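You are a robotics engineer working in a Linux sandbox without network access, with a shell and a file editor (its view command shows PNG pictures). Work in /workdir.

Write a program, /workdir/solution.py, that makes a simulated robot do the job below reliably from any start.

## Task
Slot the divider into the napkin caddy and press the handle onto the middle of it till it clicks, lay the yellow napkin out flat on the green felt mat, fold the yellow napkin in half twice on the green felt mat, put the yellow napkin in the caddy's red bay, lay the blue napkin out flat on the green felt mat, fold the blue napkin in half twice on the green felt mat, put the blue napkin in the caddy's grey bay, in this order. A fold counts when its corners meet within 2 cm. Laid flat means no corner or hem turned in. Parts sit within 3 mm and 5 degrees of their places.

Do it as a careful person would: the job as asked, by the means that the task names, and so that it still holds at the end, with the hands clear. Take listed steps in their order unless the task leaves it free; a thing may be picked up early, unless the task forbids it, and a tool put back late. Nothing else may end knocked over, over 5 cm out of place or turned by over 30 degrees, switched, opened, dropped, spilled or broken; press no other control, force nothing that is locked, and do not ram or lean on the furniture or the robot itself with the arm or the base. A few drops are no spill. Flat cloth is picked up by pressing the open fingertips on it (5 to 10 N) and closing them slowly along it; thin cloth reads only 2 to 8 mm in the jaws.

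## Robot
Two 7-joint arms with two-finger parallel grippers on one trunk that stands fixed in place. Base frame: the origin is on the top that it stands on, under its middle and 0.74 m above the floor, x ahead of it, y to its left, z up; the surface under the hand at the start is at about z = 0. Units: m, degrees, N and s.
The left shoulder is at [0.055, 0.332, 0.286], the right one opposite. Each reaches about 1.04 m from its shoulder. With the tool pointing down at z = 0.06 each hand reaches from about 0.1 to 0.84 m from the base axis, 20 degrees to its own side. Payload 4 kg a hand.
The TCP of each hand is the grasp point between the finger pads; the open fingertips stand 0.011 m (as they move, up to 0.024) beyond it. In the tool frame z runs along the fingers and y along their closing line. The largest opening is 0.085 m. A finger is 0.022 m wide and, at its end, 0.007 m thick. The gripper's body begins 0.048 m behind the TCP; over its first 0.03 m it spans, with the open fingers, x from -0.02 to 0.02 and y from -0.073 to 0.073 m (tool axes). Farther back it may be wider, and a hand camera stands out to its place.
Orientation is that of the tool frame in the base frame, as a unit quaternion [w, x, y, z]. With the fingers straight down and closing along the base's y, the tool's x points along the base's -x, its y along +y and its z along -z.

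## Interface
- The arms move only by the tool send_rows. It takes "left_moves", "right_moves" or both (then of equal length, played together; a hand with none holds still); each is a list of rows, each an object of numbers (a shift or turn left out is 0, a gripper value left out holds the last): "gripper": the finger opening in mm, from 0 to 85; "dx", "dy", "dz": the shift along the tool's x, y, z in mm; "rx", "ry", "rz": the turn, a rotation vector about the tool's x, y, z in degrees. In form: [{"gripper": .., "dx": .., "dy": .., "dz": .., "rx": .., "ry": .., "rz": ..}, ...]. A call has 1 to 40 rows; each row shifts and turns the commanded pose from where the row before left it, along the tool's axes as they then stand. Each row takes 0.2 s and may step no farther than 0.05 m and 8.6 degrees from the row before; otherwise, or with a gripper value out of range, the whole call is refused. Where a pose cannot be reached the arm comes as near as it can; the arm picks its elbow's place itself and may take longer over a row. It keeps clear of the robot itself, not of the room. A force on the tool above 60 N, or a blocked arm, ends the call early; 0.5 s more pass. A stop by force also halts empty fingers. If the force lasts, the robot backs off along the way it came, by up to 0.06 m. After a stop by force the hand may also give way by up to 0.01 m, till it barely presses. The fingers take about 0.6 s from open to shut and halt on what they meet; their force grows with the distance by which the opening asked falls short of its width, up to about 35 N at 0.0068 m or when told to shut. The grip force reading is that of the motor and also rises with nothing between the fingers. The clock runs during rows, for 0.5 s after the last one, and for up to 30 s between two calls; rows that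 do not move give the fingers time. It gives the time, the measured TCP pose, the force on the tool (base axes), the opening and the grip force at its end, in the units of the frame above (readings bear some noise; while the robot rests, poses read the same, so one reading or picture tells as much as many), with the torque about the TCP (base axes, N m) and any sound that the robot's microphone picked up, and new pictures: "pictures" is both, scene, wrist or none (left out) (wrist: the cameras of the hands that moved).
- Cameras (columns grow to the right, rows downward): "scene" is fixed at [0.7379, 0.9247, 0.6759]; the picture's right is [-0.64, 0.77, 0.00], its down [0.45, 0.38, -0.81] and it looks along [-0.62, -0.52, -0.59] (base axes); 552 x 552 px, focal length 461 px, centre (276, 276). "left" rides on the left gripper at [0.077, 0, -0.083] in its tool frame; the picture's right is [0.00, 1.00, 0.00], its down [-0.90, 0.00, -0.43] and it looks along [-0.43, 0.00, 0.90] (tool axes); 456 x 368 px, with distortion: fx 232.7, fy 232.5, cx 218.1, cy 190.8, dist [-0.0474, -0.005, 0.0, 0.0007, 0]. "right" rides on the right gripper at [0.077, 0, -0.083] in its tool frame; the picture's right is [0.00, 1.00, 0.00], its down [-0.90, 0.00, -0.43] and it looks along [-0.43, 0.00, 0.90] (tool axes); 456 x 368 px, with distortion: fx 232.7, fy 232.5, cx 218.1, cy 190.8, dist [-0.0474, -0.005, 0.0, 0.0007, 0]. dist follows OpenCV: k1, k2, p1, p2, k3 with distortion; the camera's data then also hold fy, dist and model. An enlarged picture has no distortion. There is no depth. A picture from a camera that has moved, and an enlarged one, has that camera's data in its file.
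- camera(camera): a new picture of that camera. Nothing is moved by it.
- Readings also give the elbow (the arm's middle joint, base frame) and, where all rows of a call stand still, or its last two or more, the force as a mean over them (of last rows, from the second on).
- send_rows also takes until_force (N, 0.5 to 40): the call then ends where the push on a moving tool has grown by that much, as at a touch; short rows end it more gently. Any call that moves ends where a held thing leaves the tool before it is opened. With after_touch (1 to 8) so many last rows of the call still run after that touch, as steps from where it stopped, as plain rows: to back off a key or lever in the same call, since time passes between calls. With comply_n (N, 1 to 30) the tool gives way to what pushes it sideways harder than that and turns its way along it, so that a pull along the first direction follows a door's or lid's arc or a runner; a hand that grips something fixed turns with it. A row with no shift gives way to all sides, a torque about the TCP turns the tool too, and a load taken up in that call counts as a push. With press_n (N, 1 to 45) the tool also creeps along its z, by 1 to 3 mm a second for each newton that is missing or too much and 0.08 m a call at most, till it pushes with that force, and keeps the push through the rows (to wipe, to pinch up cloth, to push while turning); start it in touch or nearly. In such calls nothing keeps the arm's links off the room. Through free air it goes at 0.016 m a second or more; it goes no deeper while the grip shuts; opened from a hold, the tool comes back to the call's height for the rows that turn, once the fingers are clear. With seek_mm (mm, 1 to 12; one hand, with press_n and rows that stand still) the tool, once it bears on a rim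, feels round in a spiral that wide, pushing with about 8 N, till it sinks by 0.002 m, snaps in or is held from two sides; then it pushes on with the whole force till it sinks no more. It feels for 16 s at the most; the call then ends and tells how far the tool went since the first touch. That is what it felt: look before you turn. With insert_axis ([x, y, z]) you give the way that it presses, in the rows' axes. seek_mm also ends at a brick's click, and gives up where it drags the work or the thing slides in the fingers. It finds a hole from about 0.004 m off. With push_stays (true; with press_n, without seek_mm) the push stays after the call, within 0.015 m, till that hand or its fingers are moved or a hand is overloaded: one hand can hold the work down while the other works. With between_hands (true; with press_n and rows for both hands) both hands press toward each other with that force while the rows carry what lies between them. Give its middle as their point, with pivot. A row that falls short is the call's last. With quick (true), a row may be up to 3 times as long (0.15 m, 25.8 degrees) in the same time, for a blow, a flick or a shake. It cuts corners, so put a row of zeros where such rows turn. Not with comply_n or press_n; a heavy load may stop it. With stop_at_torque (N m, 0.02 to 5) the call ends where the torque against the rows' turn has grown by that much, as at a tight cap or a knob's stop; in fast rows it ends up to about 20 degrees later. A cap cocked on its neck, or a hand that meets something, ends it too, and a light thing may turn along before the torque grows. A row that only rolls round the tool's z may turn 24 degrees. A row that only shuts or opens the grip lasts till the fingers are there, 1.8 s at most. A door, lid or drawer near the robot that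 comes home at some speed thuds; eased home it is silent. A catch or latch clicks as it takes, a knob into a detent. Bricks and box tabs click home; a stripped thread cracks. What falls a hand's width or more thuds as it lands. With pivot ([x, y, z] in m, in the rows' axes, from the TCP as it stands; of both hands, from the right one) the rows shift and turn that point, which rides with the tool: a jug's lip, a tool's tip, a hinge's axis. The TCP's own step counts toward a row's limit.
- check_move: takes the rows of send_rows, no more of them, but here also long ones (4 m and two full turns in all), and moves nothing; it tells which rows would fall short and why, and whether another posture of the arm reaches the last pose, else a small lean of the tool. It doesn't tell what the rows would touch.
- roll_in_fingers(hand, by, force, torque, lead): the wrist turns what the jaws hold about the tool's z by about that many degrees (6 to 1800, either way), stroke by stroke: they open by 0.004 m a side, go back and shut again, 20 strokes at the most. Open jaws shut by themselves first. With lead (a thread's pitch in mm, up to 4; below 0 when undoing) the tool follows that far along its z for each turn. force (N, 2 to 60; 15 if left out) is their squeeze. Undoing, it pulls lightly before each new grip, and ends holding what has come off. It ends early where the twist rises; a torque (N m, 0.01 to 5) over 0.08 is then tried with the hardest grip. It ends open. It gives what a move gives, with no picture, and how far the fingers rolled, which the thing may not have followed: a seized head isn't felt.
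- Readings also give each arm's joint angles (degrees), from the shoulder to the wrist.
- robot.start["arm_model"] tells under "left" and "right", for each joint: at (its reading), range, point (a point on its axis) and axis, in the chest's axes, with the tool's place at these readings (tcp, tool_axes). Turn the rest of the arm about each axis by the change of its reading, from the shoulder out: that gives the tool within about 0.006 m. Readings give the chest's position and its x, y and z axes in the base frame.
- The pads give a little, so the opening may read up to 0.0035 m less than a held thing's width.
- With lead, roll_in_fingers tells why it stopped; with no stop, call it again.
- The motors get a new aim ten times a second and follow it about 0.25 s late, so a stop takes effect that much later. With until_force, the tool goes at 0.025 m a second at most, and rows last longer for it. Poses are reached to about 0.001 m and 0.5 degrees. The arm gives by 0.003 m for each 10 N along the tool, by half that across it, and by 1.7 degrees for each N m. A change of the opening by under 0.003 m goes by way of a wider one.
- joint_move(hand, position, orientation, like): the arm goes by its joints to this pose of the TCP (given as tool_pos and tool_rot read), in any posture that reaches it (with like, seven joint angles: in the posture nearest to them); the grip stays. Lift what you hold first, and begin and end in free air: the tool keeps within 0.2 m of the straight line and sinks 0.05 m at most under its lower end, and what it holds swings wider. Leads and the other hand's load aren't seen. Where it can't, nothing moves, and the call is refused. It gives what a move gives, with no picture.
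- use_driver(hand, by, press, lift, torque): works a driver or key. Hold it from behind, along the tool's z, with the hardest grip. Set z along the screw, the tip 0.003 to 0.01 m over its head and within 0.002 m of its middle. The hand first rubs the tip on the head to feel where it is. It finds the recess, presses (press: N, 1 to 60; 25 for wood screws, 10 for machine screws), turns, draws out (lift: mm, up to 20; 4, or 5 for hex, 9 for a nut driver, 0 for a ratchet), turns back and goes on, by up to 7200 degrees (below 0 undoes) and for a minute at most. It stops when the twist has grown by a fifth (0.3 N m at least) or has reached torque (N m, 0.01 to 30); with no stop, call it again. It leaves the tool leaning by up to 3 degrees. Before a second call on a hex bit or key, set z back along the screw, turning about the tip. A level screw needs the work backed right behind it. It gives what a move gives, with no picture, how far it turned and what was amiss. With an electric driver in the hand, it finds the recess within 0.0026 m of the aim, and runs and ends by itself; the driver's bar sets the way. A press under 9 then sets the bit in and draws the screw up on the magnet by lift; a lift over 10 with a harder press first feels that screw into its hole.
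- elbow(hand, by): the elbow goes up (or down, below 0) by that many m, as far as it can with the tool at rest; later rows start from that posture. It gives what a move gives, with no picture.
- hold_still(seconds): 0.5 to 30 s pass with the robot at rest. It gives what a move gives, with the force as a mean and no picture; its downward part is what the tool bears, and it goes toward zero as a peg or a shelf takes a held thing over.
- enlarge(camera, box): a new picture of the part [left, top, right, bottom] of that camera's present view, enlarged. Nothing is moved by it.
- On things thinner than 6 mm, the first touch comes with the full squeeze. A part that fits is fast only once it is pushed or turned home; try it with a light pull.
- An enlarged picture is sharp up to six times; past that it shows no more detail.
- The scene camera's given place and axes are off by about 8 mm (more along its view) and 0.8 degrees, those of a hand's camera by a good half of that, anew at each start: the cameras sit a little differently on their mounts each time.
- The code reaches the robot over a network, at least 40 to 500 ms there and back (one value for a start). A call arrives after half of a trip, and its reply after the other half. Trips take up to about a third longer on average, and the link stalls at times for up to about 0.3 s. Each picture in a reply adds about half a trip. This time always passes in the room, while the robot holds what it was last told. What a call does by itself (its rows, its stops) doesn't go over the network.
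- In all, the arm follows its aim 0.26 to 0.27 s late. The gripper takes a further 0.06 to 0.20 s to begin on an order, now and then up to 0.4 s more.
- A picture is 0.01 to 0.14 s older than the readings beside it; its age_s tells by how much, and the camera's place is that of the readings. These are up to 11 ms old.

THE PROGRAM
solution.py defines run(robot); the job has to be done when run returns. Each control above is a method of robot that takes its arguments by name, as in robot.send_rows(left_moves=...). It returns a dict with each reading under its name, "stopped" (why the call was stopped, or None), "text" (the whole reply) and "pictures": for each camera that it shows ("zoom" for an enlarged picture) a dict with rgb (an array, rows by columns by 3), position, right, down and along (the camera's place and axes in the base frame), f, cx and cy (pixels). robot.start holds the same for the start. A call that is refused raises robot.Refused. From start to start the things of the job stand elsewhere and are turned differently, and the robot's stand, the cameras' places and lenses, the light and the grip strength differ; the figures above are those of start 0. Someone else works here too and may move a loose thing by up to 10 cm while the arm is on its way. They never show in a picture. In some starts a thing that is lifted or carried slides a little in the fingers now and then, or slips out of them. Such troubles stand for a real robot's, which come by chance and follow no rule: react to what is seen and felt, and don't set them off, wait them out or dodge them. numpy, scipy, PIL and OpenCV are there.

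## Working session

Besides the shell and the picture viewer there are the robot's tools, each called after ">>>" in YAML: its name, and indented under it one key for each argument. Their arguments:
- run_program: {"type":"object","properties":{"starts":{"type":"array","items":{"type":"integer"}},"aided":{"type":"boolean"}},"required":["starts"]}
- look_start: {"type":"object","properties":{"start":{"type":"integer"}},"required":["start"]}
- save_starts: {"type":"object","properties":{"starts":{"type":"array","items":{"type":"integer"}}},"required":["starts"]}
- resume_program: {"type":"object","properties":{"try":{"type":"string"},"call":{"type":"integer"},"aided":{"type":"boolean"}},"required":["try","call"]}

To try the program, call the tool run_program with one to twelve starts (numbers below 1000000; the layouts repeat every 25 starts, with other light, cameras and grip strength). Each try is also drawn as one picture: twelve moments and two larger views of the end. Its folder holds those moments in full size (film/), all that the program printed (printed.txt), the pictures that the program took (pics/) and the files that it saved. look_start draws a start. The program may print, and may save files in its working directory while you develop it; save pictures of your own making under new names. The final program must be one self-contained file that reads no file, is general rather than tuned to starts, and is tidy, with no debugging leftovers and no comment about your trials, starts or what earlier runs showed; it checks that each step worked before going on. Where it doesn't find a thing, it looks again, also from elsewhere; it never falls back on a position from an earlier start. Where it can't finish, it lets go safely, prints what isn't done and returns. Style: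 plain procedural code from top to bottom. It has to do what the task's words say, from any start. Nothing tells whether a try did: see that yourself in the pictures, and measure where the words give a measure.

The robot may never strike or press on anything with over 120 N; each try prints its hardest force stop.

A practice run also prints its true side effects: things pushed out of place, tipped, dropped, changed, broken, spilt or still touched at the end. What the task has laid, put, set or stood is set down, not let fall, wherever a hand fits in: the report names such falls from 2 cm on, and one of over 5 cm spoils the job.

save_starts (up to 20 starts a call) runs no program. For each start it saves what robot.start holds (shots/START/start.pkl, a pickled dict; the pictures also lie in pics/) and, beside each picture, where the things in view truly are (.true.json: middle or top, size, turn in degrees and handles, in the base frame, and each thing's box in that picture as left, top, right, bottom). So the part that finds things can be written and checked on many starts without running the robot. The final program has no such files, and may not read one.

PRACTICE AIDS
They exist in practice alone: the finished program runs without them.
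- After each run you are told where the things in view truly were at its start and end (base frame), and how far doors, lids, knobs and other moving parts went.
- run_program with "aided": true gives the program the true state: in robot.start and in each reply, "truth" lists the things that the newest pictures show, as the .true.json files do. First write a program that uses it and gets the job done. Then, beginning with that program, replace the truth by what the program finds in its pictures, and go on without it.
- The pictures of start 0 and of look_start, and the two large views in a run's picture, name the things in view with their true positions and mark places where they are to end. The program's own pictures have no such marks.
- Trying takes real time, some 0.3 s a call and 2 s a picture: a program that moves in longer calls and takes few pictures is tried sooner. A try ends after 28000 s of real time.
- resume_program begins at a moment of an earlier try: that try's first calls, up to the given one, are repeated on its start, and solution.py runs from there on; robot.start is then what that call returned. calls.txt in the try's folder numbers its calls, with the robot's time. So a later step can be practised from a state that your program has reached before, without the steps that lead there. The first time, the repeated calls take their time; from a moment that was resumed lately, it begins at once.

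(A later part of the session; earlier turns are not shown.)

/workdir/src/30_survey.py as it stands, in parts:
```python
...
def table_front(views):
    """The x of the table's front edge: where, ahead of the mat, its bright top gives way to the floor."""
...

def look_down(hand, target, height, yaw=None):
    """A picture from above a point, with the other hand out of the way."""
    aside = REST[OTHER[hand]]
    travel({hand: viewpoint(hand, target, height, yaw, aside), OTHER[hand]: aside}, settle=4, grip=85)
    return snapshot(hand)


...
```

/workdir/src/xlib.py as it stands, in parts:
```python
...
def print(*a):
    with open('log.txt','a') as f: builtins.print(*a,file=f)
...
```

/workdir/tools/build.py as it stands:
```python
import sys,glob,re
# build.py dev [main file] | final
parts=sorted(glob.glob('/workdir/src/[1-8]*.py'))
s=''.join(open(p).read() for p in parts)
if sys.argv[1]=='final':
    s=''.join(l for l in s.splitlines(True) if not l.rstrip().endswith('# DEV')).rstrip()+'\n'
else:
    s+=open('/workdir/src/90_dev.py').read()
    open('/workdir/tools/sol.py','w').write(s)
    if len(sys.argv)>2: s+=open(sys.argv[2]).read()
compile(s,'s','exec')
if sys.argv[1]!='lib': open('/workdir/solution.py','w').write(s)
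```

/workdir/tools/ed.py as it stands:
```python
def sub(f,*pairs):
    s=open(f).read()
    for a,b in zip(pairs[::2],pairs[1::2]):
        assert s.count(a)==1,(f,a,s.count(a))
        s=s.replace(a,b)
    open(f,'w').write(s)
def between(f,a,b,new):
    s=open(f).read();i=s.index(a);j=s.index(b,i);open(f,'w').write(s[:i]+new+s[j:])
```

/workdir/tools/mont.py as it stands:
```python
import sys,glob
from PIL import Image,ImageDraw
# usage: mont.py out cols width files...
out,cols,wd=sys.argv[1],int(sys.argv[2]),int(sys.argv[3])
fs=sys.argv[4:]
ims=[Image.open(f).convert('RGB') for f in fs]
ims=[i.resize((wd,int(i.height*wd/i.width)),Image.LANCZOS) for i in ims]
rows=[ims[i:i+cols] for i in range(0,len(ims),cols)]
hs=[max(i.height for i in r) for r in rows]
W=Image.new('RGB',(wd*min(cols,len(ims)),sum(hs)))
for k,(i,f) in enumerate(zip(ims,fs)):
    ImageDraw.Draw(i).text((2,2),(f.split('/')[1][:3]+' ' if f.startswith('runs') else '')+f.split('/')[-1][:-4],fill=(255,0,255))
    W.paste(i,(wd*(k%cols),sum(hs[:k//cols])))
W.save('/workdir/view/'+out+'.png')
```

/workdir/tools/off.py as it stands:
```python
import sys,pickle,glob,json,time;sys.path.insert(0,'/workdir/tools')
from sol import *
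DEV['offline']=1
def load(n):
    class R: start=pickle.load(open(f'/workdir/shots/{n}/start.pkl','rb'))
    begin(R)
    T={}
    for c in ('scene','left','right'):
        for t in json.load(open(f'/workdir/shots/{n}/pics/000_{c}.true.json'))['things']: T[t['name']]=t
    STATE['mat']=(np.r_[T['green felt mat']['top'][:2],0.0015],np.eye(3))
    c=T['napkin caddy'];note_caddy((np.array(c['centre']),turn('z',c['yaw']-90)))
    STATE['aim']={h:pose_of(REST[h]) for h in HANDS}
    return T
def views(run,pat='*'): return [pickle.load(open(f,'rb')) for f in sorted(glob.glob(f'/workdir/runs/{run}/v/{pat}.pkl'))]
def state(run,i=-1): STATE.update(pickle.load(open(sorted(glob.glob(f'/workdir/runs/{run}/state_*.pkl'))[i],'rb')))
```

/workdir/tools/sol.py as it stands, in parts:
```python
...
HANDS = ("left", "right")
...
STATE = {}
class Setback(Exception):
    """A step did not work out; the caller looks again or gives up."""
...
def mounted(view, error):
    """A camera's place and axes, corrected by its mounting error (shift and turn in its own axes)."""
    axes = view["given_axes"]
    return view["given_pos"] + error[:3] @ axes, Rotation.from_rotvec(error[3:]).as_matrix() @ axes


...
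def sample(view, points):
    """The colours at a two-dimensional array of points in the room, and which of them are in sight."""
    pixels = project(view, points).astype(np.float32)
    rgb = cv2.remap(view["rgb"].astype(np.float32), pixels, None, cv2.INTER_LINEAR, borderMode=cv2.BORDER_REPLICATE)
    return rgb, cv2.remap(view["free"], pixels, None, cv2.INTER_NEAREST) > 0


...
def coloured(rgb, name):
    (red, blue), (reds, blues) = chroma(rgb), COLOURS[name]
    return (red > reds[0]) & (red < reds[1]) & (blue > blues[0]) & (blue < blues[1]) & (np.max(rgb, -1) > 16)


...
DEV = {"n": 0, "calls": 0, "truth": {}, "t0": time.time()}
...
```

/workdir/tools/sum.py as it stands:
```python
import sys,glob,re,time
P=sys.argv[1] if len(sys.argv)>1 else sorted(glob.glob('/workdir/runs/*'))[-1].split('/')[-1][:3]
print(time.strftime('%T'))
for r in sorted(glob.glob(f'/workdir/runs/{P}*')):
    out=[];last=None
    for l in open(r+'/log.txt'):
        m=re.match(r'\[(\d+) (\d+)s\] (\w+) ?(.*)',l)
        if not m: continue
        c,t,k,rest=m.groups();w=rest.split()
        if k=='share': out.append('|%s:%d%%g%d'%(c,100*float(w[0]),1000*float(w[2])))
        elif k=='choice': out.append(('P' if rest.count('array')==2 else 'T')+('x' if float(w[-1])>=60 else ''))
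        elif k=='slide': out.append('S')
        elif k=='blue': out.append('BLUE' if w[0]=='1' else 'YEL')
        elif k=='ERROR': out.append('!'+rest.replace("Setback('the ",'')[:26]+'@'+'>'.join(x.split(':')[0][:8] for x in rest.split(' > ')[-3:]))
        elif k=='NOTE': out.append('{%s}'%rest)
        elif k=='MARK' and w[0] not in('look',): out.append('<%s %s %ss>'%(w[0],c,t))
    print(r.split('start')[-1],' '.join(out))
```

```bash
cd /workdir; python3 tools/sum.py 087 | sed 's/|[0-9]*:/|/g; s/!TimeoutError.*//; s/{W [^}]*}//g; s/{ov [^}]*}//g; s/{end [^}]*}//g; s/{depth [^}]*}//g'; python3 tools/build.py lib; python3 tools/f5.py 087
```

```text
05:20:17
974 !Setback('stopped in row 9 @Setback(>move>play |28%g136 T |37%g178 P |48%g161 P |70%g86 P |85%g29 S |96%g11 S |98%g5 {F1@114 3 7} {rect 274 138 g3}    {F2@129 9} {rect 137 137 g4 b10}    {PU 22 ov 8 11 16 24}   {H 44 0.0034} <hang 150 386s> !left hand fell short of it@stow>move>play {BAY 18} {rect 138 127 g6 b5} {F2@178 46} {rect 83 139 g9 b8} {rect 83 139 g9} |15%g236 T !left hand fell short of it@trail>move>play 
975 |31%g151 T |31%g192 T |41%g158 P |56%g120 P |90%g17 S |97%g8 S |97%g8 S |99%g4 {IRON 13 13 13 13} {IRON 10 10 10 10} {F1@155 7 24} {rect 275 131 g6}    {F2@169 16} {rect 138 134 g4 b4}    {PU 19 ov 22 15 33 18}   {H 59 0.0025} <hang 190 427s> {L 61} !Setback("out of the left h@Setback(>easiest {BAY 20} {rect 134 133 g4 b5} 
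976 |29%g189 T |40%g144 P |47%g144 P |46%g178 T !Setback('stopped in row 23@trail>move>play |32%g155 T |35%g189 P |33%g136 P |40%g174 P |52%g152 P |90%g32 S |96%g10 S |95%g11 S |94%g9 S 
977 |27%g186 T |42%g178 P |48%g119 T |46%g151 T |42%g184 P |89%g29 S |95%g14 S |99%g5 {F1@122 2 11} {rect 270 125 g6} |45%g78 T |38%g174 P |46%g148 P |52%g138 P |92%g19 S 
978 |24%g221 T {again 0.0011} |36%g191 P |56%g121 P |87%g23 S |96%g9 S |97%g7 S |98%g6 {F1@115 3 11} {rect 273 131 g2}    {F2@130 9} {rect 140 133 g4 b12}    {PU 14 ov 27 25 18 25}   {H 25 0.0032} <hang 152 374s> {L 16} {BAY 8} {rect 140 134 g3 b12} 
979 |27%g121 T |33%g223 P |58%g142 P |84%g39 S |98%g16 S |98%g17 S |96%g14 S |98%g13 P |100%g12 S |98%g6 S |100%g3 !right hand fell short of i@shift>move>play {F1@158 271 272} {rect 276 274 g3} |100%g5 !right hand fell short of i@shift>move>play {F1@183 271 272} {rect 276 274 g3} |100%g4 !right hand fell short of i@shift>move>play {F1@208 271 273} {rect 276 274 g3} |100%g4 !right hand fell short of i@shift>move>play {F1@233 271 272} {rect 275 273 g3} |100%g4 !right hand fell short of i@shift>move>play {F1@258 270 272} 
980 |27%g188 T |34%g214 P |54%g130 P {again 0.0003} !right hand has no cloth') @spread_b>pinch>check_ho |57%g150 P |86%g36 S |96%g17 S |96%g11 S |94%g14 S |96%g8 {F1@133 3 11} {rect 274 132 g3}    {F2@148 16} {rect 139 136 g5 b9}   {PU 13 ov 21 20 13 20}   {H 21 0.0026} <hang 168 445s> {L 19} {BAY 13} {rect 137 134 g2 b7} 
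981 |28%g202 T |34%g210 P |49%g130 P |50%g144 P |49%g164 P |80%g42 S |99%g16 S |97%g17 S |95%g14 S |98%g12 P |99%g11 S |97%g16 S |99%g14 S |97%g17 S |94%g13 S 
982 |29%g124 T |38%g127 P |34%g121 P |54%g140 Px P |42%g205 T |29%g176 T |36%g171 P |54%g155 P |91%g19 S |98%g6 {IRON 14 13 12 12} {F1@180 3 9} {rect 274 135 g7}    {F2@195 36} {rect 141 133 g7 b14}    {PU 37 ov 24 22 23 11}   {H 35 0.0035} <hang 216 567s> {L 35} {BAY 33} {rect 143 133 g8 b14} 
983 |31%g140 T |33%g168 P |52%g127 P |93%g32 S |98%g14 S |97%g15 S |99%g5 {IRON 17 17 18 20} {IRON 12 12 12 13} {F1@145 16 20} {rect 273 131 g4}    {F2@160 8} {rect 139 134 g2 b6}    {PU 13 ov 17 11 16 15}   {H 40 0.0034} <hang 182 431s> {L 39} {BAY 14} {rect 138 133 g3 b7} 
984 |25%g189 P |32%g164 T {again 0.0013} |35%g132 P |59%g131 P |94%g13 S |96%g13 S |95%g9 S |97%g8 {F1@127 19 21} {rect 278 134 g10}    {F2@141 19} {rect 141 139 g8 b10}    {PU 18 ov 15 15 24 22}   {H 32 0.0032} <hang 162 418s> {L 38} {BAY 15} {rect 133 138 g6 b8} 
985 !Setback("the table's edge @<lambda>>survey>table_fr !Setback("the table's edge @<lambda>>survey>table_fr !Setback("the table's edge @<lambda>>survey>table_fr |27%g204 T |31%g192 T |36%g176 P |15%g279 T |36%g141 P |35%g192 T |53%g140 P 
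982y e s-3.7 z 4  4  4 14|F1 L   2, -1 R   5,  3|F2 36  -1, -4, 5  -7,-30, 6  -7,  6, 4|BAY 33  -4, -1, 8  -8,-24,11 -13,  9, 7
978y o s-3.2 z 4  4  5  6|F1 L   3,  6 R   0,  0|F2  9  -6,  3, 6   1, -3, 5  -4,  0, 4|BAY  8  -6,  3,11   1, -2,10  -3,  1, 7
984y o s-2.6 z 4  3  4  4|F1 L -10, 11 R -14,-16|F2 19   5,  8, 5  19, -1, 4   4,  0, 4|BAY 16   7, 11,10  16,  0, 7   1, -3, 7
983y e s-1.9 z 8 12  4 17|F1 L  14,  2 R  11, -2|F2  8  -5,  2,11  -3, -1, 5  -7,  1, 4|BAY 14  -8,  3,19  -4,  0, 7  -7,  1, 7
980y e s-1.6 z 4  3  4  4|F1 L  -2, 11 R   1, -3|F2 16  -9,  3, 6  -1,-11, 9   1, -4, 5|BAY 13  -9,  3,11  -1, -8,13  -2, -2,10
977y o s-1.5 z 4  4  4  4|F1 L   0, 11 R   1,  2
975y e s-1.0 z10 13  4 10|F1 L  20,  2 R   6,  1|F2 16  -5,  8,16  -8,  5, 4 -13,  7, 4|BAY 20  -6,  7,20  -9,  6, 7 -20,  2, 7
979y o s-0.1 z16  9 19  8|F1 L -273, -6 R -271, -9
979y o s-0.0 z16  9 19  8|F1 L -273, -5 R -271, -7
979y o s 0.2 z16  9 19  8|F1 L -273, -5 R -271, -8
979y o s 0.2 z16  9 20  8|F1 L -273, -4 R -271, -7
974y o s 2.5 z 4  6  4  4|F1 L   1,  7 R  -4,  0|F2  9  -6,  2, 4  -1, -5, 6   3,  0, 4|BAY 18   0, -1,18   2, -2,13  -6,-14, 7
```

```bash
cd /workdir; R=runs/087_start974; grep -n ERROR $R/log.txt | cut -c1-200; sed -n '/^15[0-6] /p' $R/calls.log | cut -c1-200; tail -n 9 $R/calls.log | cut -c1-200; grep -n "plan plan_stow" $R/log.txt; sed -n 80,132p src/30_survey.py; ls runs/087_start985/v | head -30 | tr '\n' ' '
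```

```text
5:[24 61s] ERROR Setback('stopped in row 9 (left hand): the held thing left the tool; the commanded pose is now the measured one') run:2004 > move:280 > play:258
67:[153 392s] ERROR Setback('the left hand fell short of its aim') attempt:1773 > advance:1808 > stow:1724 > move:280 > play:262
79:[184 481s] ERROR Setback('the left hand fell short of its aim') open_up:1440 > <lambda>:1370 > trail:1378 > move:280 > play:262
82:[190 490s] ERROR TimeoutError() fold_and_stow:1824 > <genexpr>:1824 > attempt:1773 > advance:1805 > dev_look:1941
153 392.4 advance>stow>move [23]  L 269.1,765.1,52.9 w3.4 F0.4,-5.5,24.8 j58/41  
154 393.6 <genexpr>>attempt>clear_hands [6] {'until_force': 6} L 267.9,766.0,53.0 w3.4 F0.0,-0.9,4.1 j58/41 stopped in row 3 (left hand): the force on the tool changed by as much as was asked; the com
155 396.2 attempt>clear_hands>set_grip [2]  L 267.7,766.2,53.2 w28.5 F0.8,1.2,-0.1 j58/41  
156 399.1 <genexpr>>attempt>clear_hands [11]  L 266.9,766.2,181.3 w28.5 F0.3,-0.3,-0.2 j48/44 R 349.3,-99.6,245.4 w80.1 F-0.1,0.2,0.3 j12/8  
180 460.7 pinch>touch_down>move [9]  L 257.5,498.4,31.7 w44.9 F1.0,0.1,0.9 j32/-8  
181 462.7 pinch>touch_down>press_down [3] {'press_n': 6} L 257.3,498.0,28.6 w43.4 F-0.4,0.6,5.2 j32/-7  
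182 470.0 trail>pinch>shut [5] {'press_n': 6} L 257.4,498.3,31.1 w3.7 F0.1,-1.1,6.4 j32/-7  
183 475.5 <lambda>>trail>move [24]  L 296.2,152.6,384.2 w3.1 F-0.2,0.5,-0.5 j10/-47  
184 480.8 <lambda>>trail>move [23]  L 295.8,558.3,48.9 w3.5 F2.9,-5.1,32.0 j32/-23  
185 482.0 <genexpr>>attempt>clear_hands [4] {'until_force': 6} L 295.0,558.8,48.9 w3.1 F-1.3,-1.5,3.5 j32/-23 stopped in row 2 (left hand): the force on the tool changed by as much as was asked; the c
186 483.7 attempt>clear_hands>set_grip [2]  L 294.8,558.9,48.7 w28.3 F0.2,0.2,-0.7 j32/-23  
187 486.8 <genexpr>>attempt>clear_hands [12]  L 295.5,559.6,185.0 w28.3 F0.7,0.0,0.2 j15/-38 R 349.4,-101.4,244.5 w44.1 F-0.3,0.4,-1.2 j12/7  
188 489.8 look_at_napkin>look_down>travel [11]  L 323.8,553.1,367.1 w85.0 F0.5,-0.1,-0.5 j9/-36 R 349.1,-101.3,244.3 w85.2 F-0.4,-0.2,0.2 j12/7  
49:[129 345s] plan plan_stowing 0.0167 [[182, 0, 0], [182, 0, 0]]
66:[152 386s] plan plan_stowing 0.0169 [[182, 0, 0], [182, 0, 0]]
    if pose is None:
        raise Setback(f"the {name} is not in sight")
    return pose


def note_caddy(pose):
    """Keep the caddy's pose, and the room that it and the parts fitted so far take up."""
    STATE["caddy"] = pose
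    STATE["obstacles"] = [(pose[0] + z * UP, pose[1], np.array(half)) for z, half in (
        (0, CADDY_HALF), (0.021, DIVIDER_HALF[[1, 0, 2]]), (0.055, HANDLE_HALF[[1, 0, 2]]))][:1 + STATE["fitted"]]


def survey():
    """Find the mat, the table's edge and the caddy, and calibrate the cameras on their edges."""
    travel(REST, grip=85)
    STATE["mount"] = dict.fromkeys(CAMERAS, np.zeros(6))
    scene = snapshot("scene")
    STATE["mat"] = from_afar = search(rough_mat, scene, MAT_LOOKOUTS, "green mat")
    middle = from_afar[0][:2]
    views = [scene] + [look_down(hand, middle + offset, height, yaw) for hand, offset, height, yaw in (
        ("right", (0, 0), 0.42, 150), ("right", (0, 0), 0.36, 70), ("right", (0.06, -0.06), 0.3, -20),
        ("left", (0.1, 0.08), 0.28, -45), ("left", (0, 0), 0.46, -90))]
    STATE["mat"] = search(rough_mat, views[-1], MAT_LOOKOUTS, "green mat")
    sights = [scene["axes"] @ unit(pose[0] - scene["pos"]) for pose in (STATE["mat"], from_afar)]
    STATE["mount"]["scene"] = np.r_[0, 0, 0, np.cross(*sights)]
    lookouts = middle + np.array([[0, 0.3], [-0.15, 0.3], [0.1, -0.2]])
    views.append(look_down("left", search(rough_caddy, scene, lookouts, "caddy")[0], 0.36, -90))
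    caddy = search(rough_caddy, views[-1], lookouts, "caddy")
    views += [look_down("left", *look) for look in ((middle + (0.05, 0.1), 0.42, 10), (caddy[0], 0.3, 90), (middle + (0.03, 0.1), 0.42, 170))]
    (mat, mat_share), (caddy, caddy_share) = fit_things(
        views, [(mat_edges, STATE["mat"], LYING), (caddy_edges, caddy, LYING)], (0.035, 0.012, 0.004), calibrate=True)
    dev_log("survey", mat[0], mat_share, caddy[0], heading(caddy[1][:, 0]), caddy_share)  # DEV
    if mat_share < 0.33 or caddy_share < 0.28:
        raise Setback("the pictures do not agree on the mat and the caddy")
    STATE["mat"] = mat
    for camera in STATE["gain"]:
        samples = [sample(view, level_grid(mat[0], 0.16, MAT_TOP, 0.005)) for view in views if view["camera"] == camera]
        STATE["gain"][camera] = FELT / np.concatenate([rgb[seen & coloured(rgb, "felt")] for rgb, seen in samples] + [[FELT]]).mean(0)
    STATE["front"] = table_front(views)
    dev_log(STATE["gain"], "front", STATE["front"] - mat[0][0])  # DEV
    note_caddy(caddy)


def begin(robot):
    start = robot.start
    STATE.clear()
    STATE.update(robot=robot, reply=start, obstacles=[], front=np.inf, fitted=0, heard="", grip=dict.fromkeys(HANDS, 85),
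                 mount=dict.fromkeys(CAMERAS, np.zeros(6)), gain=dict.fromkeys(CAMERAS, 1.0))
    STATE["shoulder"] = {hand: np.r_[start["arm_model"][hand]["point"][0][:2], 0] + start["chest position"] for hand in HANDS}
    STATE["aim"] = {hand: measured(hand) for hand in HANDS}
    STATE["lens"] = {camera: view_of(picture, camera) for camera, picture in start["pictures"].items()}


002_scene_survey.pkl 004_right_look_down.pkl 006_right_look_down.pkl 008_right_look_down.pkl 010_left_look_down.pkl 012_left_look_down.pkl 014_left_look_down.pkl 016_left_look_down.pkl 018_left_look_down.pkl 020_left_look_down.pkl 023_scene_survey.pkl 025_right_look_down.pkl 027_right_look_down.pkl 029_right_look_down.pkl 031_left_look_down.pkl 033_left_look_down.pkl 035_left_look_down.pkl 037_left_look_down.pkl 039_left_look_down.pkl 041_left_look_down.pkl 044_scene_survey.pkl 046_right_look_down.pkl 048_right_look_down.pkl 050_right_look_down.pkl 052_left_look_down.pkl 054_left_look_down.pkl 056_left_look_down.pkl 058_left_look_down.pkl 060_left_look_down.pkl 062_left_look_down.pkl 
```

```bash
cd /workdir; sed -n 1,66p src/30_survey.py; grep -n "survey\|front" runs/087_start985/log.txt | cut -c1-260; python3 - <<'E'
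import sys,pickle,glob; sys.path.insert(0,'/workdir/tools')
import cv2
for i,f in enumerate(sorted(glob.glob('/workdir/runs/087_start985/v/*'))[:10]):
    cv2.imwrite('/tmp/s%d.png'%i,pickle.load(open(f,'rb'))['rgb'][:,:,::-1])
E
python3 tools/mont.py a 4 300 /tmp/s[0123457].png /tmp/s9.png
```

```text
# ---------------------------------------------------------------- finding the mat and the caddy's parts

# Half sizes. The caddy's x points to its red bay; the divider's and the handle's z point up when they are in place.
MAT_HALF = np.array([0.183, 0.173, MAT_TOP / 2])
CADDY_HALF = np.array([0.185, 0.095, 0.02])
DIVIDER_HALF = np.array([0.107, 0.0035, 0.035])
HANDLE_HALF = np.array([0.045, 0.011, 0.011])
BAY_HALF, BAY_MIDDLE, FLOOR, RIM = 0.0875, 0.0905, 0.006, 0.04
LYING = (0.02, 0.02, 0, 0, 0, 10)
MAT_LOOKOUTS = [(0.27, 0.4), (0.3, 0.2), (0.25, 0.6)]


def felt_ends(inner, outer):
    return coloured(inner, "felt") & coloured(outer, "table") & (outer.sum(-1) > 1.5 * inner.sum(-1))


def wood_ends(inner, outer):
    return coloured(inner, "wood") & (coloured(outer, "table") | coloured(outer, "felt") | coloured(outer, "red"))


def mat_edges(eye):
    return box_outline(MAT_HALF, eye, felt_ends)


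def divider_edges(eye):
    return box_outline(DIVIDER_HALF, eye, wood_ends)


def caddy_edges(eye):
    """The caddy's outline, and the lines where its walls hide or meet the bays' floors."""
    edges, inside = box_outline(CADDY_HALF, eye, wood_ends), CADDY_HALF - 0.007
    for outward in np.array([[1, 0, 0], [-1, 0, 0], [0, 1, 0], [0, -1, 0]]):
        middle, along = outward * inside, np.cross(UP, outward) * (inside - 0.012)
        middle[2] = (RIM if (eye - middle) @ outward > 0 else FLOOR) - CADDY_HALF[2]
        edges.append((middle - along, middle + along, -outward, wood_ends))
    return edges


def rough_mat(view):
    a, b, _ = MAT_HALF
    pose, score = find_shape(view, [("felt", MAT_TOP, [(0, 0, a + 0.03, b + 0.03, -1), (0, 0, a, b, 1)])], (0.2, 0.35), 0.35, 90, 0.005)
    return (pose[0] + MAT_HALF * UP, turn("z", wrap(heading(pose[1][:, 0]), 90))) if score > 0.4 else None


def rough_caddy(view):
    a, b, _ = CADDY_HALF
    rim = [(0, 0, a + 0.04, b + 0.04, -0.4), (0, 0, a + 0.02, b + 0.02, 0), (0, 0, a, b, 1), (0, 0, a - 0.009, b - 0.009, 0)]
    floor = [(0, 0, a + 0.03, b + 0.03, -0.3), (BAY_MIDDLE, 0, BAY_HALF, BAY_HALF, 0.3)]
    pose, score = find_shape(view, [("wood", RIM, rim), ("red", FLOOR, floor)], STATE["mat"][0], 0.45, cell=0.004)
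    dev_log("rough caddy", pose[0], heading(pose[1][:, 0]), score)  # DEV
    return (pose[0] + CADDY_HALF * UP, pose[1]) if score > 0.4 else None


def table_front(views):
    """The x of the table's front edge: where, ahead of the mat, its bright top gives way to the floor."""
    middle, found = STATE["mat"][0], []
    xs = middle[0] + np.arange(0.19, 0.32, 0.001)
    for view in (view for view in views if view["camera"] in HANDS):
        rgb, seen = sample(view, np.stack(np.broadcast_arrays(xs, middle[1] + np.linspace(-0.15, 0.1, 11)[:, None], 0.0), -1))
        fall = (rgb[:, :-6] - rgb[:, 6:]).sum(-1) * (seen[:, :-6] & seen[:, 6:] & coloured(rgb[:, :-6], "table"))
        found += list(xs[fall.argmax(1) + 3][fall.max(1) > 40])
    if len(found) < 10:
        raise Setback("the table's edge is not in sight")
    return np.percentile(found, 65)


3:[20 48s] survey [0.2006 0.425  0.0015] 0.5181 [0.0984 0.7038 0.02  ] -3.0513 0.4139
4:[20 48s] ERROR Setback("the table's edge is not in sight") attempt:1773 > <lambda>:1789 > survey:780 > table_front:725
7:[41 103s] survey [0.2005 0.4247 0.0015] 0.5 [0.0988 0.7039 0.02  ] -3.1507 0.4803
8:[41 103s] ERROR Setback("the table's edge is not in sight") attempt:1773 > <lambda>:1789 > survey:780 > table_front:725
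11:[62 157s] survey [0.2007 0.4251 0.0015] 0.5106 [0.0984 0.704  0.02  ] -3.0605 0.4215
12:[62 157s] ERROR Setback("the table's edge is not in sight") attempt:1773 > <lambda>:1789 > survey:780 > table_front:725
15:[83 211s] survey [0.2007 0.425  0.0015] 0.4938 [0.0988 0.704  0.02  ] -3.1406 0.4884
16:[83 211s] {'left': array([0.9913, 0.9932, 0.9912]), 'right': array([0.9516, 0.9553, 0.9552]), 'scene': array([1.0262, 1.0214, 1.0236])} front 0.222
```

View /workdir/view/a.png

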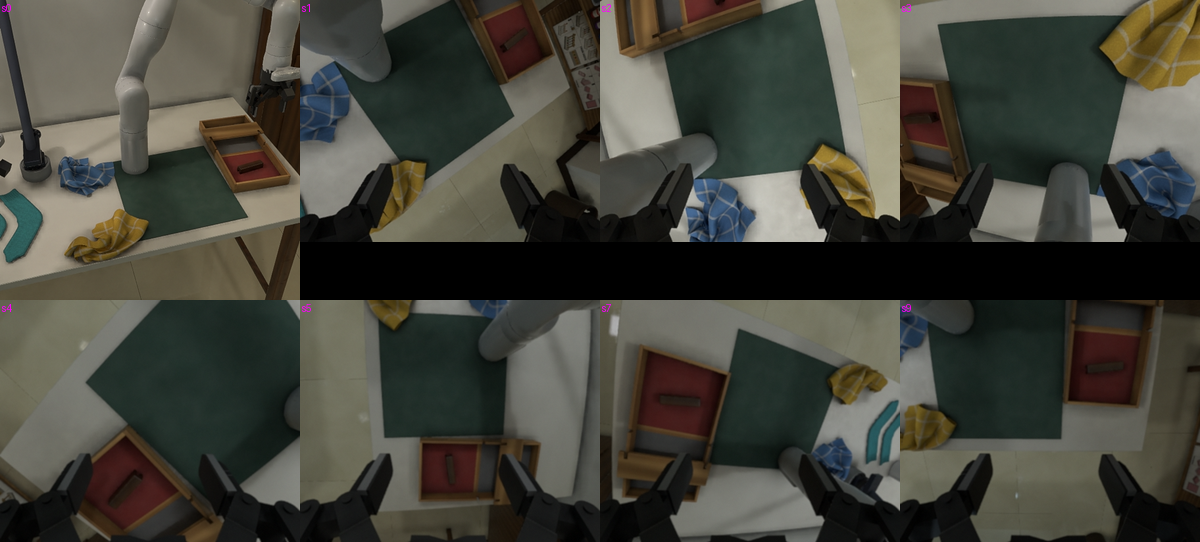

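```bash
cd /workdir; cat > /tmp/tf.py <<'E'
import sys,pickle,re,glob; sys.path.insert(0,'/workdir/tools')
from mock import *
DEV['offline']=1
def tf(views):
    middle, found = STATE["mat"][0], []
    xs = middle[0] + np.arange(0.19, 0.32, 0.001)
    for view in (view for view in views if view["camera"] in HANDS):
        rgb, seen = sample(view, np.stack(np.broadcast_arrays(xs, middle[1] + np.linspace(-0.15, 0.1, 80)[:, None], 0.0), -1))
        rows = seen[:, :60].all(1) & coloured(rgb[:, :10].mean(1), "table")
        if rows.sum() > 20:
            profile = np.median(rgb[rows], 0)
            fall = (profile[:-6] - profile[6:]) @ (0, -0.7, 1)
            found.append((xs[fall.argmax() + 3],fall.max()))
    return np.array(found)
out=[]
for r in sorted(sum([glob.glob('/workdir/runs/%s*'%k) for k in ('071','072','073','074','075','086','087')],[])):
    st=sorted(glob.glob(r+'/state*'))
    if not st: continue
    STATE.update(pickle.load(open(st[0],'rb')))
    views=[pickle.load(open(f,'rb')) for f in sorted(glob.glob(r+'/v/*'))[:10]]
    for v in views: v['pos'],v['axes']=mounted(v,STATE['mount'][v['camera']])
    f=tf(views);m=round(STATE['mat'][0][0],2)
    out.append([int(r[-3:]),len(f),1000*(np.median(f[:,0])-m),1000*(np.percentile(f[:,0],65)-m),1000*(STATE['front']-m),f[:,1].min(),1000*(f[:,0].min()-m),1000*(f[:,0].max()-m)])
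A=np.array(out);print(len(A));print(A.mean(0).round(1));print(A.std(0).round(1));print(A.min(0).round(1));print(A.max(0).round(1));print(A[-1])
E
python3 /tmp/tf.py
```

```text
83
[848.1   5.5 223.2 223.3 222.7  10.4 222.2 223.9]
[131.3   0.9   0.7   0.7   0.8   2.    0.8   0.7]
[600.    3.  221.4 221.6 220.6   6.1 220.4 221.6]
[985.    7.  224.6 224.9 224.6  14.8 223.6 225.6]
[985.       5.     222.6942 222.6942 222.6942   6.4705 220.6942 222.6942]
```

```bash
cd /workdir; R=runs/087_start982; ls $R/d | tail -12 | tr '\n' ' '; grep TRUTH $R/log.txt | tail -n 8 | cut -c1-170; python3 tools/mont.py a 3 400 $R/d/*_flat.png $R/d/*fold1.png $(ls $R/d/*shut.png | head -1) $(ls $R/d/*half.png | head -1) $R/d/*fold2.png $R/d/*pushed.png
```

```text
180_fold1.png 185_shut.png 189_half.png 195_fold2.png 203_half.png 205_half.png 206_pushed.png 209_half.png 213_shut.png 216_hang.png 220_laid.png 230_bay.png [203 539s] TRUTH HALF yellow napkin [[0.484, 0.333, 0.0], [0.476, 0.308, 0.003], [0.485, 0.336, -0.002], [0.475, 0.346, 0.001]] 0.24 0.034 [0.418, 0.282, 0.008]
[205 542s] TRUTH HALF yellow napkin [[0.496, 0.328, -0.013], [0.495, 0.308, -0.006], [0.496, 0.334, -0.019], [0.484, 0.342, -0.016]] 0.23 0.034 [0.438, 0.282, 0.006]
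[207 546s] TRUTH  yellow napkin [[0.497, 0.328, -0.013], [0.495, 0.308, -0.006], [0.496, 0.334, -0.019], [0.484, 0.342, -0.016]] 0.25 0.026 [0.436, 0.282, 0.006]
[209 546s] TRUTH HALF yellow napkin [[0.497, 0.328, -0.013], [0.495, 0.308, -0.006], [0.496, 0.334, -0.019], [0.484, 0.342, -0.016]] 0.25 0.026 [0.436, 0.282, 0.006]
[216 567s] TRUTH  yellow napkin [[0.299, 0.552, 0.234], [0.324, 0.543, 0.226], [0.3, 0.552, 0.231], [0.294, 0.559, 0.215]] 0.09 0.238 [0.349, 0.541, 0.163]
[220 574s] TRUTH  yellow napkin [[0.287, 0.711, 0.05], [0.315, 0.707, 0.044], [0.291, 0.717, 0.045], [0.287, 0.718, 0.025]] 0.22 0.057 [0.344, 0.665, 0.016]
[230 590s] TRUTH  yellow napkin [[0.289, 0.734, 0.008], [0.312, 0.73, 0.011], [0.288, 0.738, 0.007], [0.279, 0.725, 0.007]] 0.26 0.025 [0.343, 0.668, 0.011]
[235 600s] TRUTH  blue napkin [[0.093, 0.046, 0.001], [0.04, 0.152, 0.012], [0.089, 0.209, 0.004], [0.217, 0.113, 0.001]] 0.36 0.052 [0.119, 0.102, 0.016]
```

View /workdir/view/a.png

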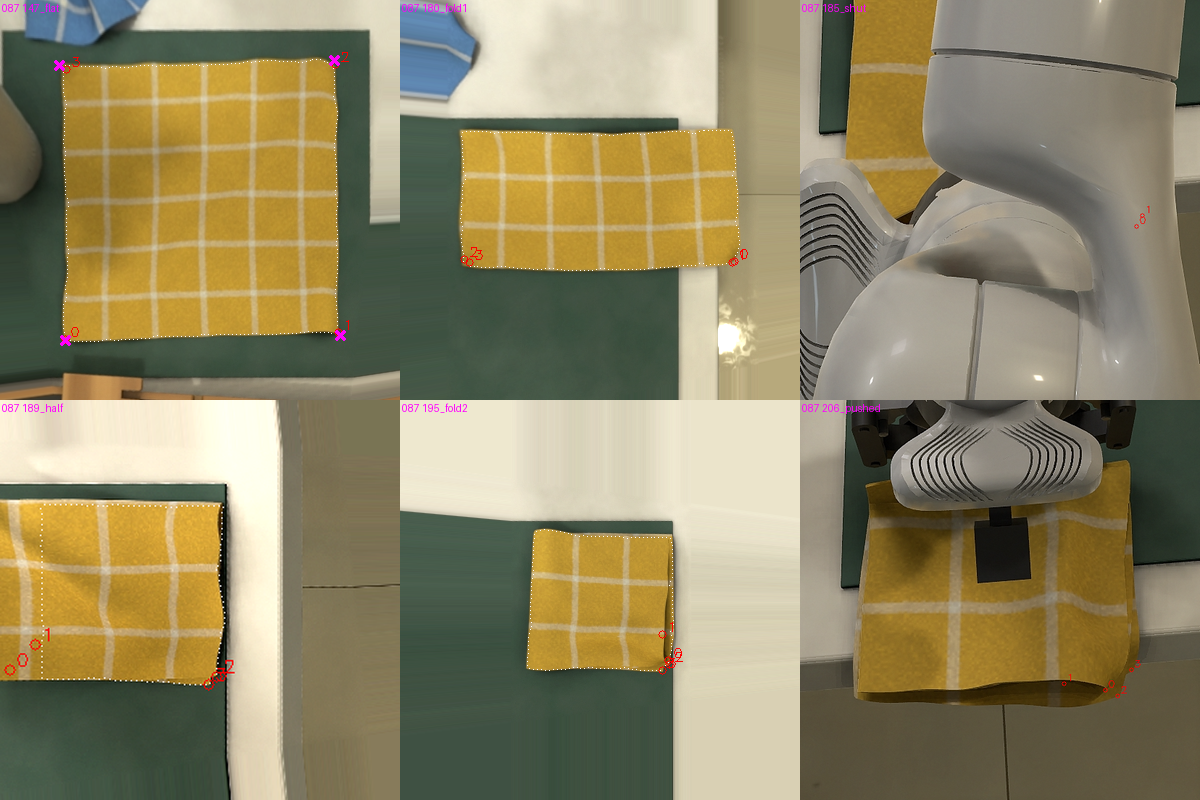

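```bash
cd /workdir; python3 - <<'E'
import sys; sys.path.insert(0,'tools')
from ed import *
s=open('src/30_survey.py').read()
a=s.index('def table_front');b=s.index('def look_down')
s=s[:a]+'''def table_front(views):
    """The x of the table's front edge: where, ahead of the mat, its top gives way to the yellower floor."""
    middle, found = STATE["mat"][0], []
    xs = middle[0] + np.arange(0.19, 0.32, 0.001)
    for view in (view for view in views if view["camera"] in HANDS):
        rgb, seen = sample(view, np.stack(np.broadcast_arrays(xs, middle[1] + np.linspace(-0.15, 0.1, 80)[:, None], 0.0), -1))
        rows = seen[:, :60].all(1) & coloured(rgb[:, :10].mean(1), "table")
        if rows.sum() > 20:
            blueness = np.median(rgb[rows], 0) @ (0, -0.7, 1)
            fall = blueness[:-6] - blueness[6:]
            if fall.max() > 3:
                found.append(xs[fall.argmax()] + 0.0025)
    if len(found) < 2:
        raise Setback("the table's edge is not in sight")
    return np.median(found)


'''+s[b:]
open('src/30_survey.py','w').write(s)
E
ls -tr exp | tr '\n' ' '; grep -n "def stow" -A22 exp/old_fold.py | cut -c1-190;  grep -n "def stow" -A25 exp/old_fold2.py | cut -c1-190; cat exp/p1.py exp/u1.py | cut -c1-200
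```

```text
e1.py e2.py e3.py e4.py e5.py e6.py e7.py e8.py e9.py e10.py e11.py e12.py e13.py e14.py e15.py c1.py c3.py c2.py old_cloth.py old_common.py p1.py i1.py old_spread.py u1.py common.py f2.py f3.py old_fold.py f1.py g1.py g2.py go.py s1.py s2.py s3.py s4.py old_fold2.py r1.py c4.py r3.py k.py all.py r2.py r4.py 129:def stow(colour, rectangle):
130-    """Lift the folded napkin, draw it in over the caddy's rim and lay it on the bay's floor."""
131-    lift_from_edge(push_to_edge(*rectangle))
132-    above = plan_stowing(colour, (0, 180))["left"][0]
133-    travel({"left": above}, step=0.025, settle=4)
134-    dev_snap("hang", present("left")[:3] - 0.07 * UP, 0.13); dev_log("NOTE", "H", dev_pairs(colour)[-1], opening("left")); dev_mark("hang")  # DEV
135-    check_hold(["left"])
136-    refind_caddy([close_up("scene", corners_of(STATE["caddy"], CADDY_HALF + 0.03)), snapshot("left")])
137-    ways = plan_stowing(colour, [180 * (abs(wrap(above[3])) < 90)])
138-    move(stages(ways, 0, -2), step=0.015)
139-    check_hold(ways)
140-    let_go(stages(ways, -2))
141-
142-
143-def look_into_bay(colour):
144-    """What lies of the napkin on its bay's floor, or None."""
145-    bay = bay_of(colour)[0]
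146-    floor = corners_of((np.r_[bay, FLOOR], STATE["caddy"][1]), np.array([BAY_HALF - 0.002, BAY_HALF - 0.002, 0]))
147-    look_down("left", bay, 0.32)
148-    return napkin_in(close_up("left", square_round(bay, 0.1, FLOOR)), colour, bay, 0.2, FLOOR + 0.004, floor)
149-
150-
151-def fetch_back(napkin):
152-    """Take a napkin that lies untidily in its bay out again. Gives its middle and the way it trails."""
153-    cost, act = min((plan_trail("left", {"grasp": napkin["middle"], "inward": toward(yaw)}) for yaw in (0, -90, 180)), key=lambda plan: plan[0])
154-    if cost > 100:
def run(robot):
    raw=robot;robot=DevRobot(robot);begin(robot)
    rng=np.random.default_rng(int(robot.start['pictures']['scene']['rgb'].sum()))
    out=[]
    try:
        travel(REST,grip=48)
        for hand,base,ang in (('right',(0.24,0.2),(-110,20)),('left',(0.27,0.5),(-10,110))):
            for yaw in rng.uniform(0,360)+np.arange(0,360,90):
                cost,ways=fit_ways({hand:[stance(base,0.12,yaw)]*2},[(10,20,20)]*2,flips=(0,))
                if ways is None: continue
                try: travel({hand:ways[hand][0],OTHER[hand]:REST[OTHER[hand]]},grip=float(rng.choice([0,48])),settle=3)
                except Setback: dev_error();continue
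                for k in range(14):
                    a=rng.uniform(*ang);lean=-rng.uniform(0,40)*toward(a+rng.uniform(-60,60)) if hand=='right' else -rng.uniform(20,45)*toward(a+rng.uniform(-30,30))
                    y=ways[hand][0][3]+rng.uniform(-45,45);col=STATE['shoulder']['left'][:2];z=rng.uniform(0.003,0.06)
                    way=[present(hand,y),stance(col+0.2*toward(a),z,y,lean)]
                    S=list(np.linspace(way[0],way[1],9)[1:])+[stance(col+r*toward(a),z,y,lean) for r in np.arange(0.195,0.045,-0.005)]
                    P,R=pose_of(S);p,r=STATE['aim'][hand];rows=[]
                    for p2,r2 in zip(P,R):
                        rows.append(dict(zip(("dx","dy","dz","rx","ry","rz"),np.r_[r.T@(p2-p)*1000,Rotation.from_matrix(r.T@r2).as_rotvec(degrees=True)].tolist())));p,r=p2,r2
                    rep=raw.check_move(**{hand+'_moves':rows})
                    out.append((hand,np.array(S),rep['text'],opening(hand),STATE['reply'][hand+'_joint angles']))
                    pickle.dump(out,open('probe.pkl','wb'))
    except Exception: dev_error()
def run(robot):
    robot=DevRobot(robot);begin(robot)
    k=int(robot.start['pictures']['scene']['rgb'].sum());DEV['until']=250;DEV['flip']=k//2%3==0
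    try:
        survey();dev_mark('survey');blue=int(k%2 and DEV['truth']['yellow napkin']['centre'][1]>0.13);dev_log('blue',blue);dev_log('NOTE','flip',int(DEV['flip']))
        STATE['fitted']=2;note_caddy(STATE['caddy'])
        if blue: dump_yellow();DEV['until']+=15
        lay_flat(NAPKINS[blue]);dev_mark('flat')
    except Exception: dev_error()
```

```bash
cd /workdir; for r in runs/075* runs/086* runs/087*; do grep -m1 "NOTE F2" $r/log.txt | sed "s|^|${r:5} L$((${r: -3} % 25)) |"; done; cat tools/build.py; sed -n '/^14[0-9] /p;/^15[0-9] /p' runs/087_start978/calls.log | cut -c1-150
```

```text
075_start929 L4 [178 477s] NOTE F2@178 15
075_start932 L7 [199 528s] NOTE F2@199 11
075_start938 L13 [164 472s] NOTE F2@164 15
075_start939 L14 [192 584s] NOTE F2@192 12
075_start940 L15 [194 538s] NOTE F2@194 9
075_start942 L17 [164 501s] NOTE F2@164 12
075_start944 L19 [170 449s] NOTE F2@170 15
075_start945 L20 [204 538s] NOTE F2@204 17
086_start962 L12 [136 364s] NOTE F2@136 13
086_start964 L14 [132 364s] NOTE F2@132 10
086_start965 L15 [134 370s] NOTE F2@134 16
086_start966 L16 [156 432s] NOTE F2@156 19
086_start967 L17 [167 473s] NOTE F2@167 8
086_start969 L19 [113 289s] NOTE F2@113 6
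086_start970 L20 [136 364s] NOTE F2@136 16
086_start973 L23 [161 428s] NOTE F2@161 9
087_start974 L24 [129 345s] NOTE F2@129 9
087_start975 L0 [169 389s] NOTE F2@169 16
087_start978 L3 [130 331s] NOTE F2@130 9
087_start980 L5 [148 403s] NOTE F2@148 16
087_start982 L7 [195 525s] NOTE F2@195 36
087_start983 L8 [160 387s] NOTE F2@160 8
087_start984 L9 [141 376s] NOTE F2@141 19
import sys,glob,re
# build.py dev [main file] | final
parts=sorted(glob.glob('/workdir/src/[1-8]*.py'))
s=''.join(open(p).read() for p in parts)
if sys.argv[1]=='final':
    s=''.join(l for l in s.splitlines(True) if not l.rstrip().endswith('# DEV')).rstrip()+'\n'
else:
    s+=open('/workdir/src/90_dev.py').read()
    open('/workdir/tools/sol.py','w').write(s)
    if len(sys.argv)>2: s+=open(sys.argv[2]).read()
compile(s,'s','exec')
if sys.argv[1]!='lib': open('/workdir/solution.py','w').write(s)
142 350.0 stow>push_to_edge>move [10]  L 338.6,335.3,79.1 w69.9 F0.3,0.1,-0.2 j32/10  
145 354.2 stow>lift_from_edge>travel [15]  L 507.7,341.3,85.3 w80.2 F-0.5,-0.3,-0.3 j65/33 R 349.3,-100.1,243.7 w80.3 F0.5,-0.1,0.3 j12/0  
146 358.7 stow>lift_from_edge>move [19]  L 461.2,341.7,43.2 w80.2 F0.3,-0.6,1.0 j71/33  
147 361.6 stow>lift_from_edge>move [11]  L 495.6,341.2,24.9 w3.2 F-0.8,0.6,2.4 j73/32  
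149 366.5 stow>lift_from_edge>move [20]  L 375.1,341.6,213.7 w3.2 F-0.4,0.1,-0.4 j9/48  
150 371.0 advance>stow>travel [19]  L 299.9,601.3,223.9 w3.2 F0.4,-0.4,0.1 j23/72  
151 373.5 advance>stow>travel [] {'hand': 'left', 'by': 0.15} L 299.9,601.4,224.0 w3.2 F1.0,0.2,-0.5 j13/24  {'left hand out of reach, approached as f
155 379.6 advance>stow>move [23]  L 300.2,763.5,40.3 w3.2 F0.3,-0.6,0.3 j55/17  
157 381.4 stow>let_go>set_grip [2]  L 300.1,763.5,40.2 w27.8 F0.0,-0.6,-0.6 j55/17  
158 383.8 stow>let_go>move [9]  L 299.3,761.5,144.2 w27.8 F0.6,-0.4,0.6 j35/24  
159 386.8 look_into_bay>look_down>travel [11]  L 358.4,696.6,223.6 w85.3 F1.1,0.3,0.4 j29/22 R 349.2,-100.2,243.7 w85.0 F0.5,-0.1,0.2 j12/0  
```

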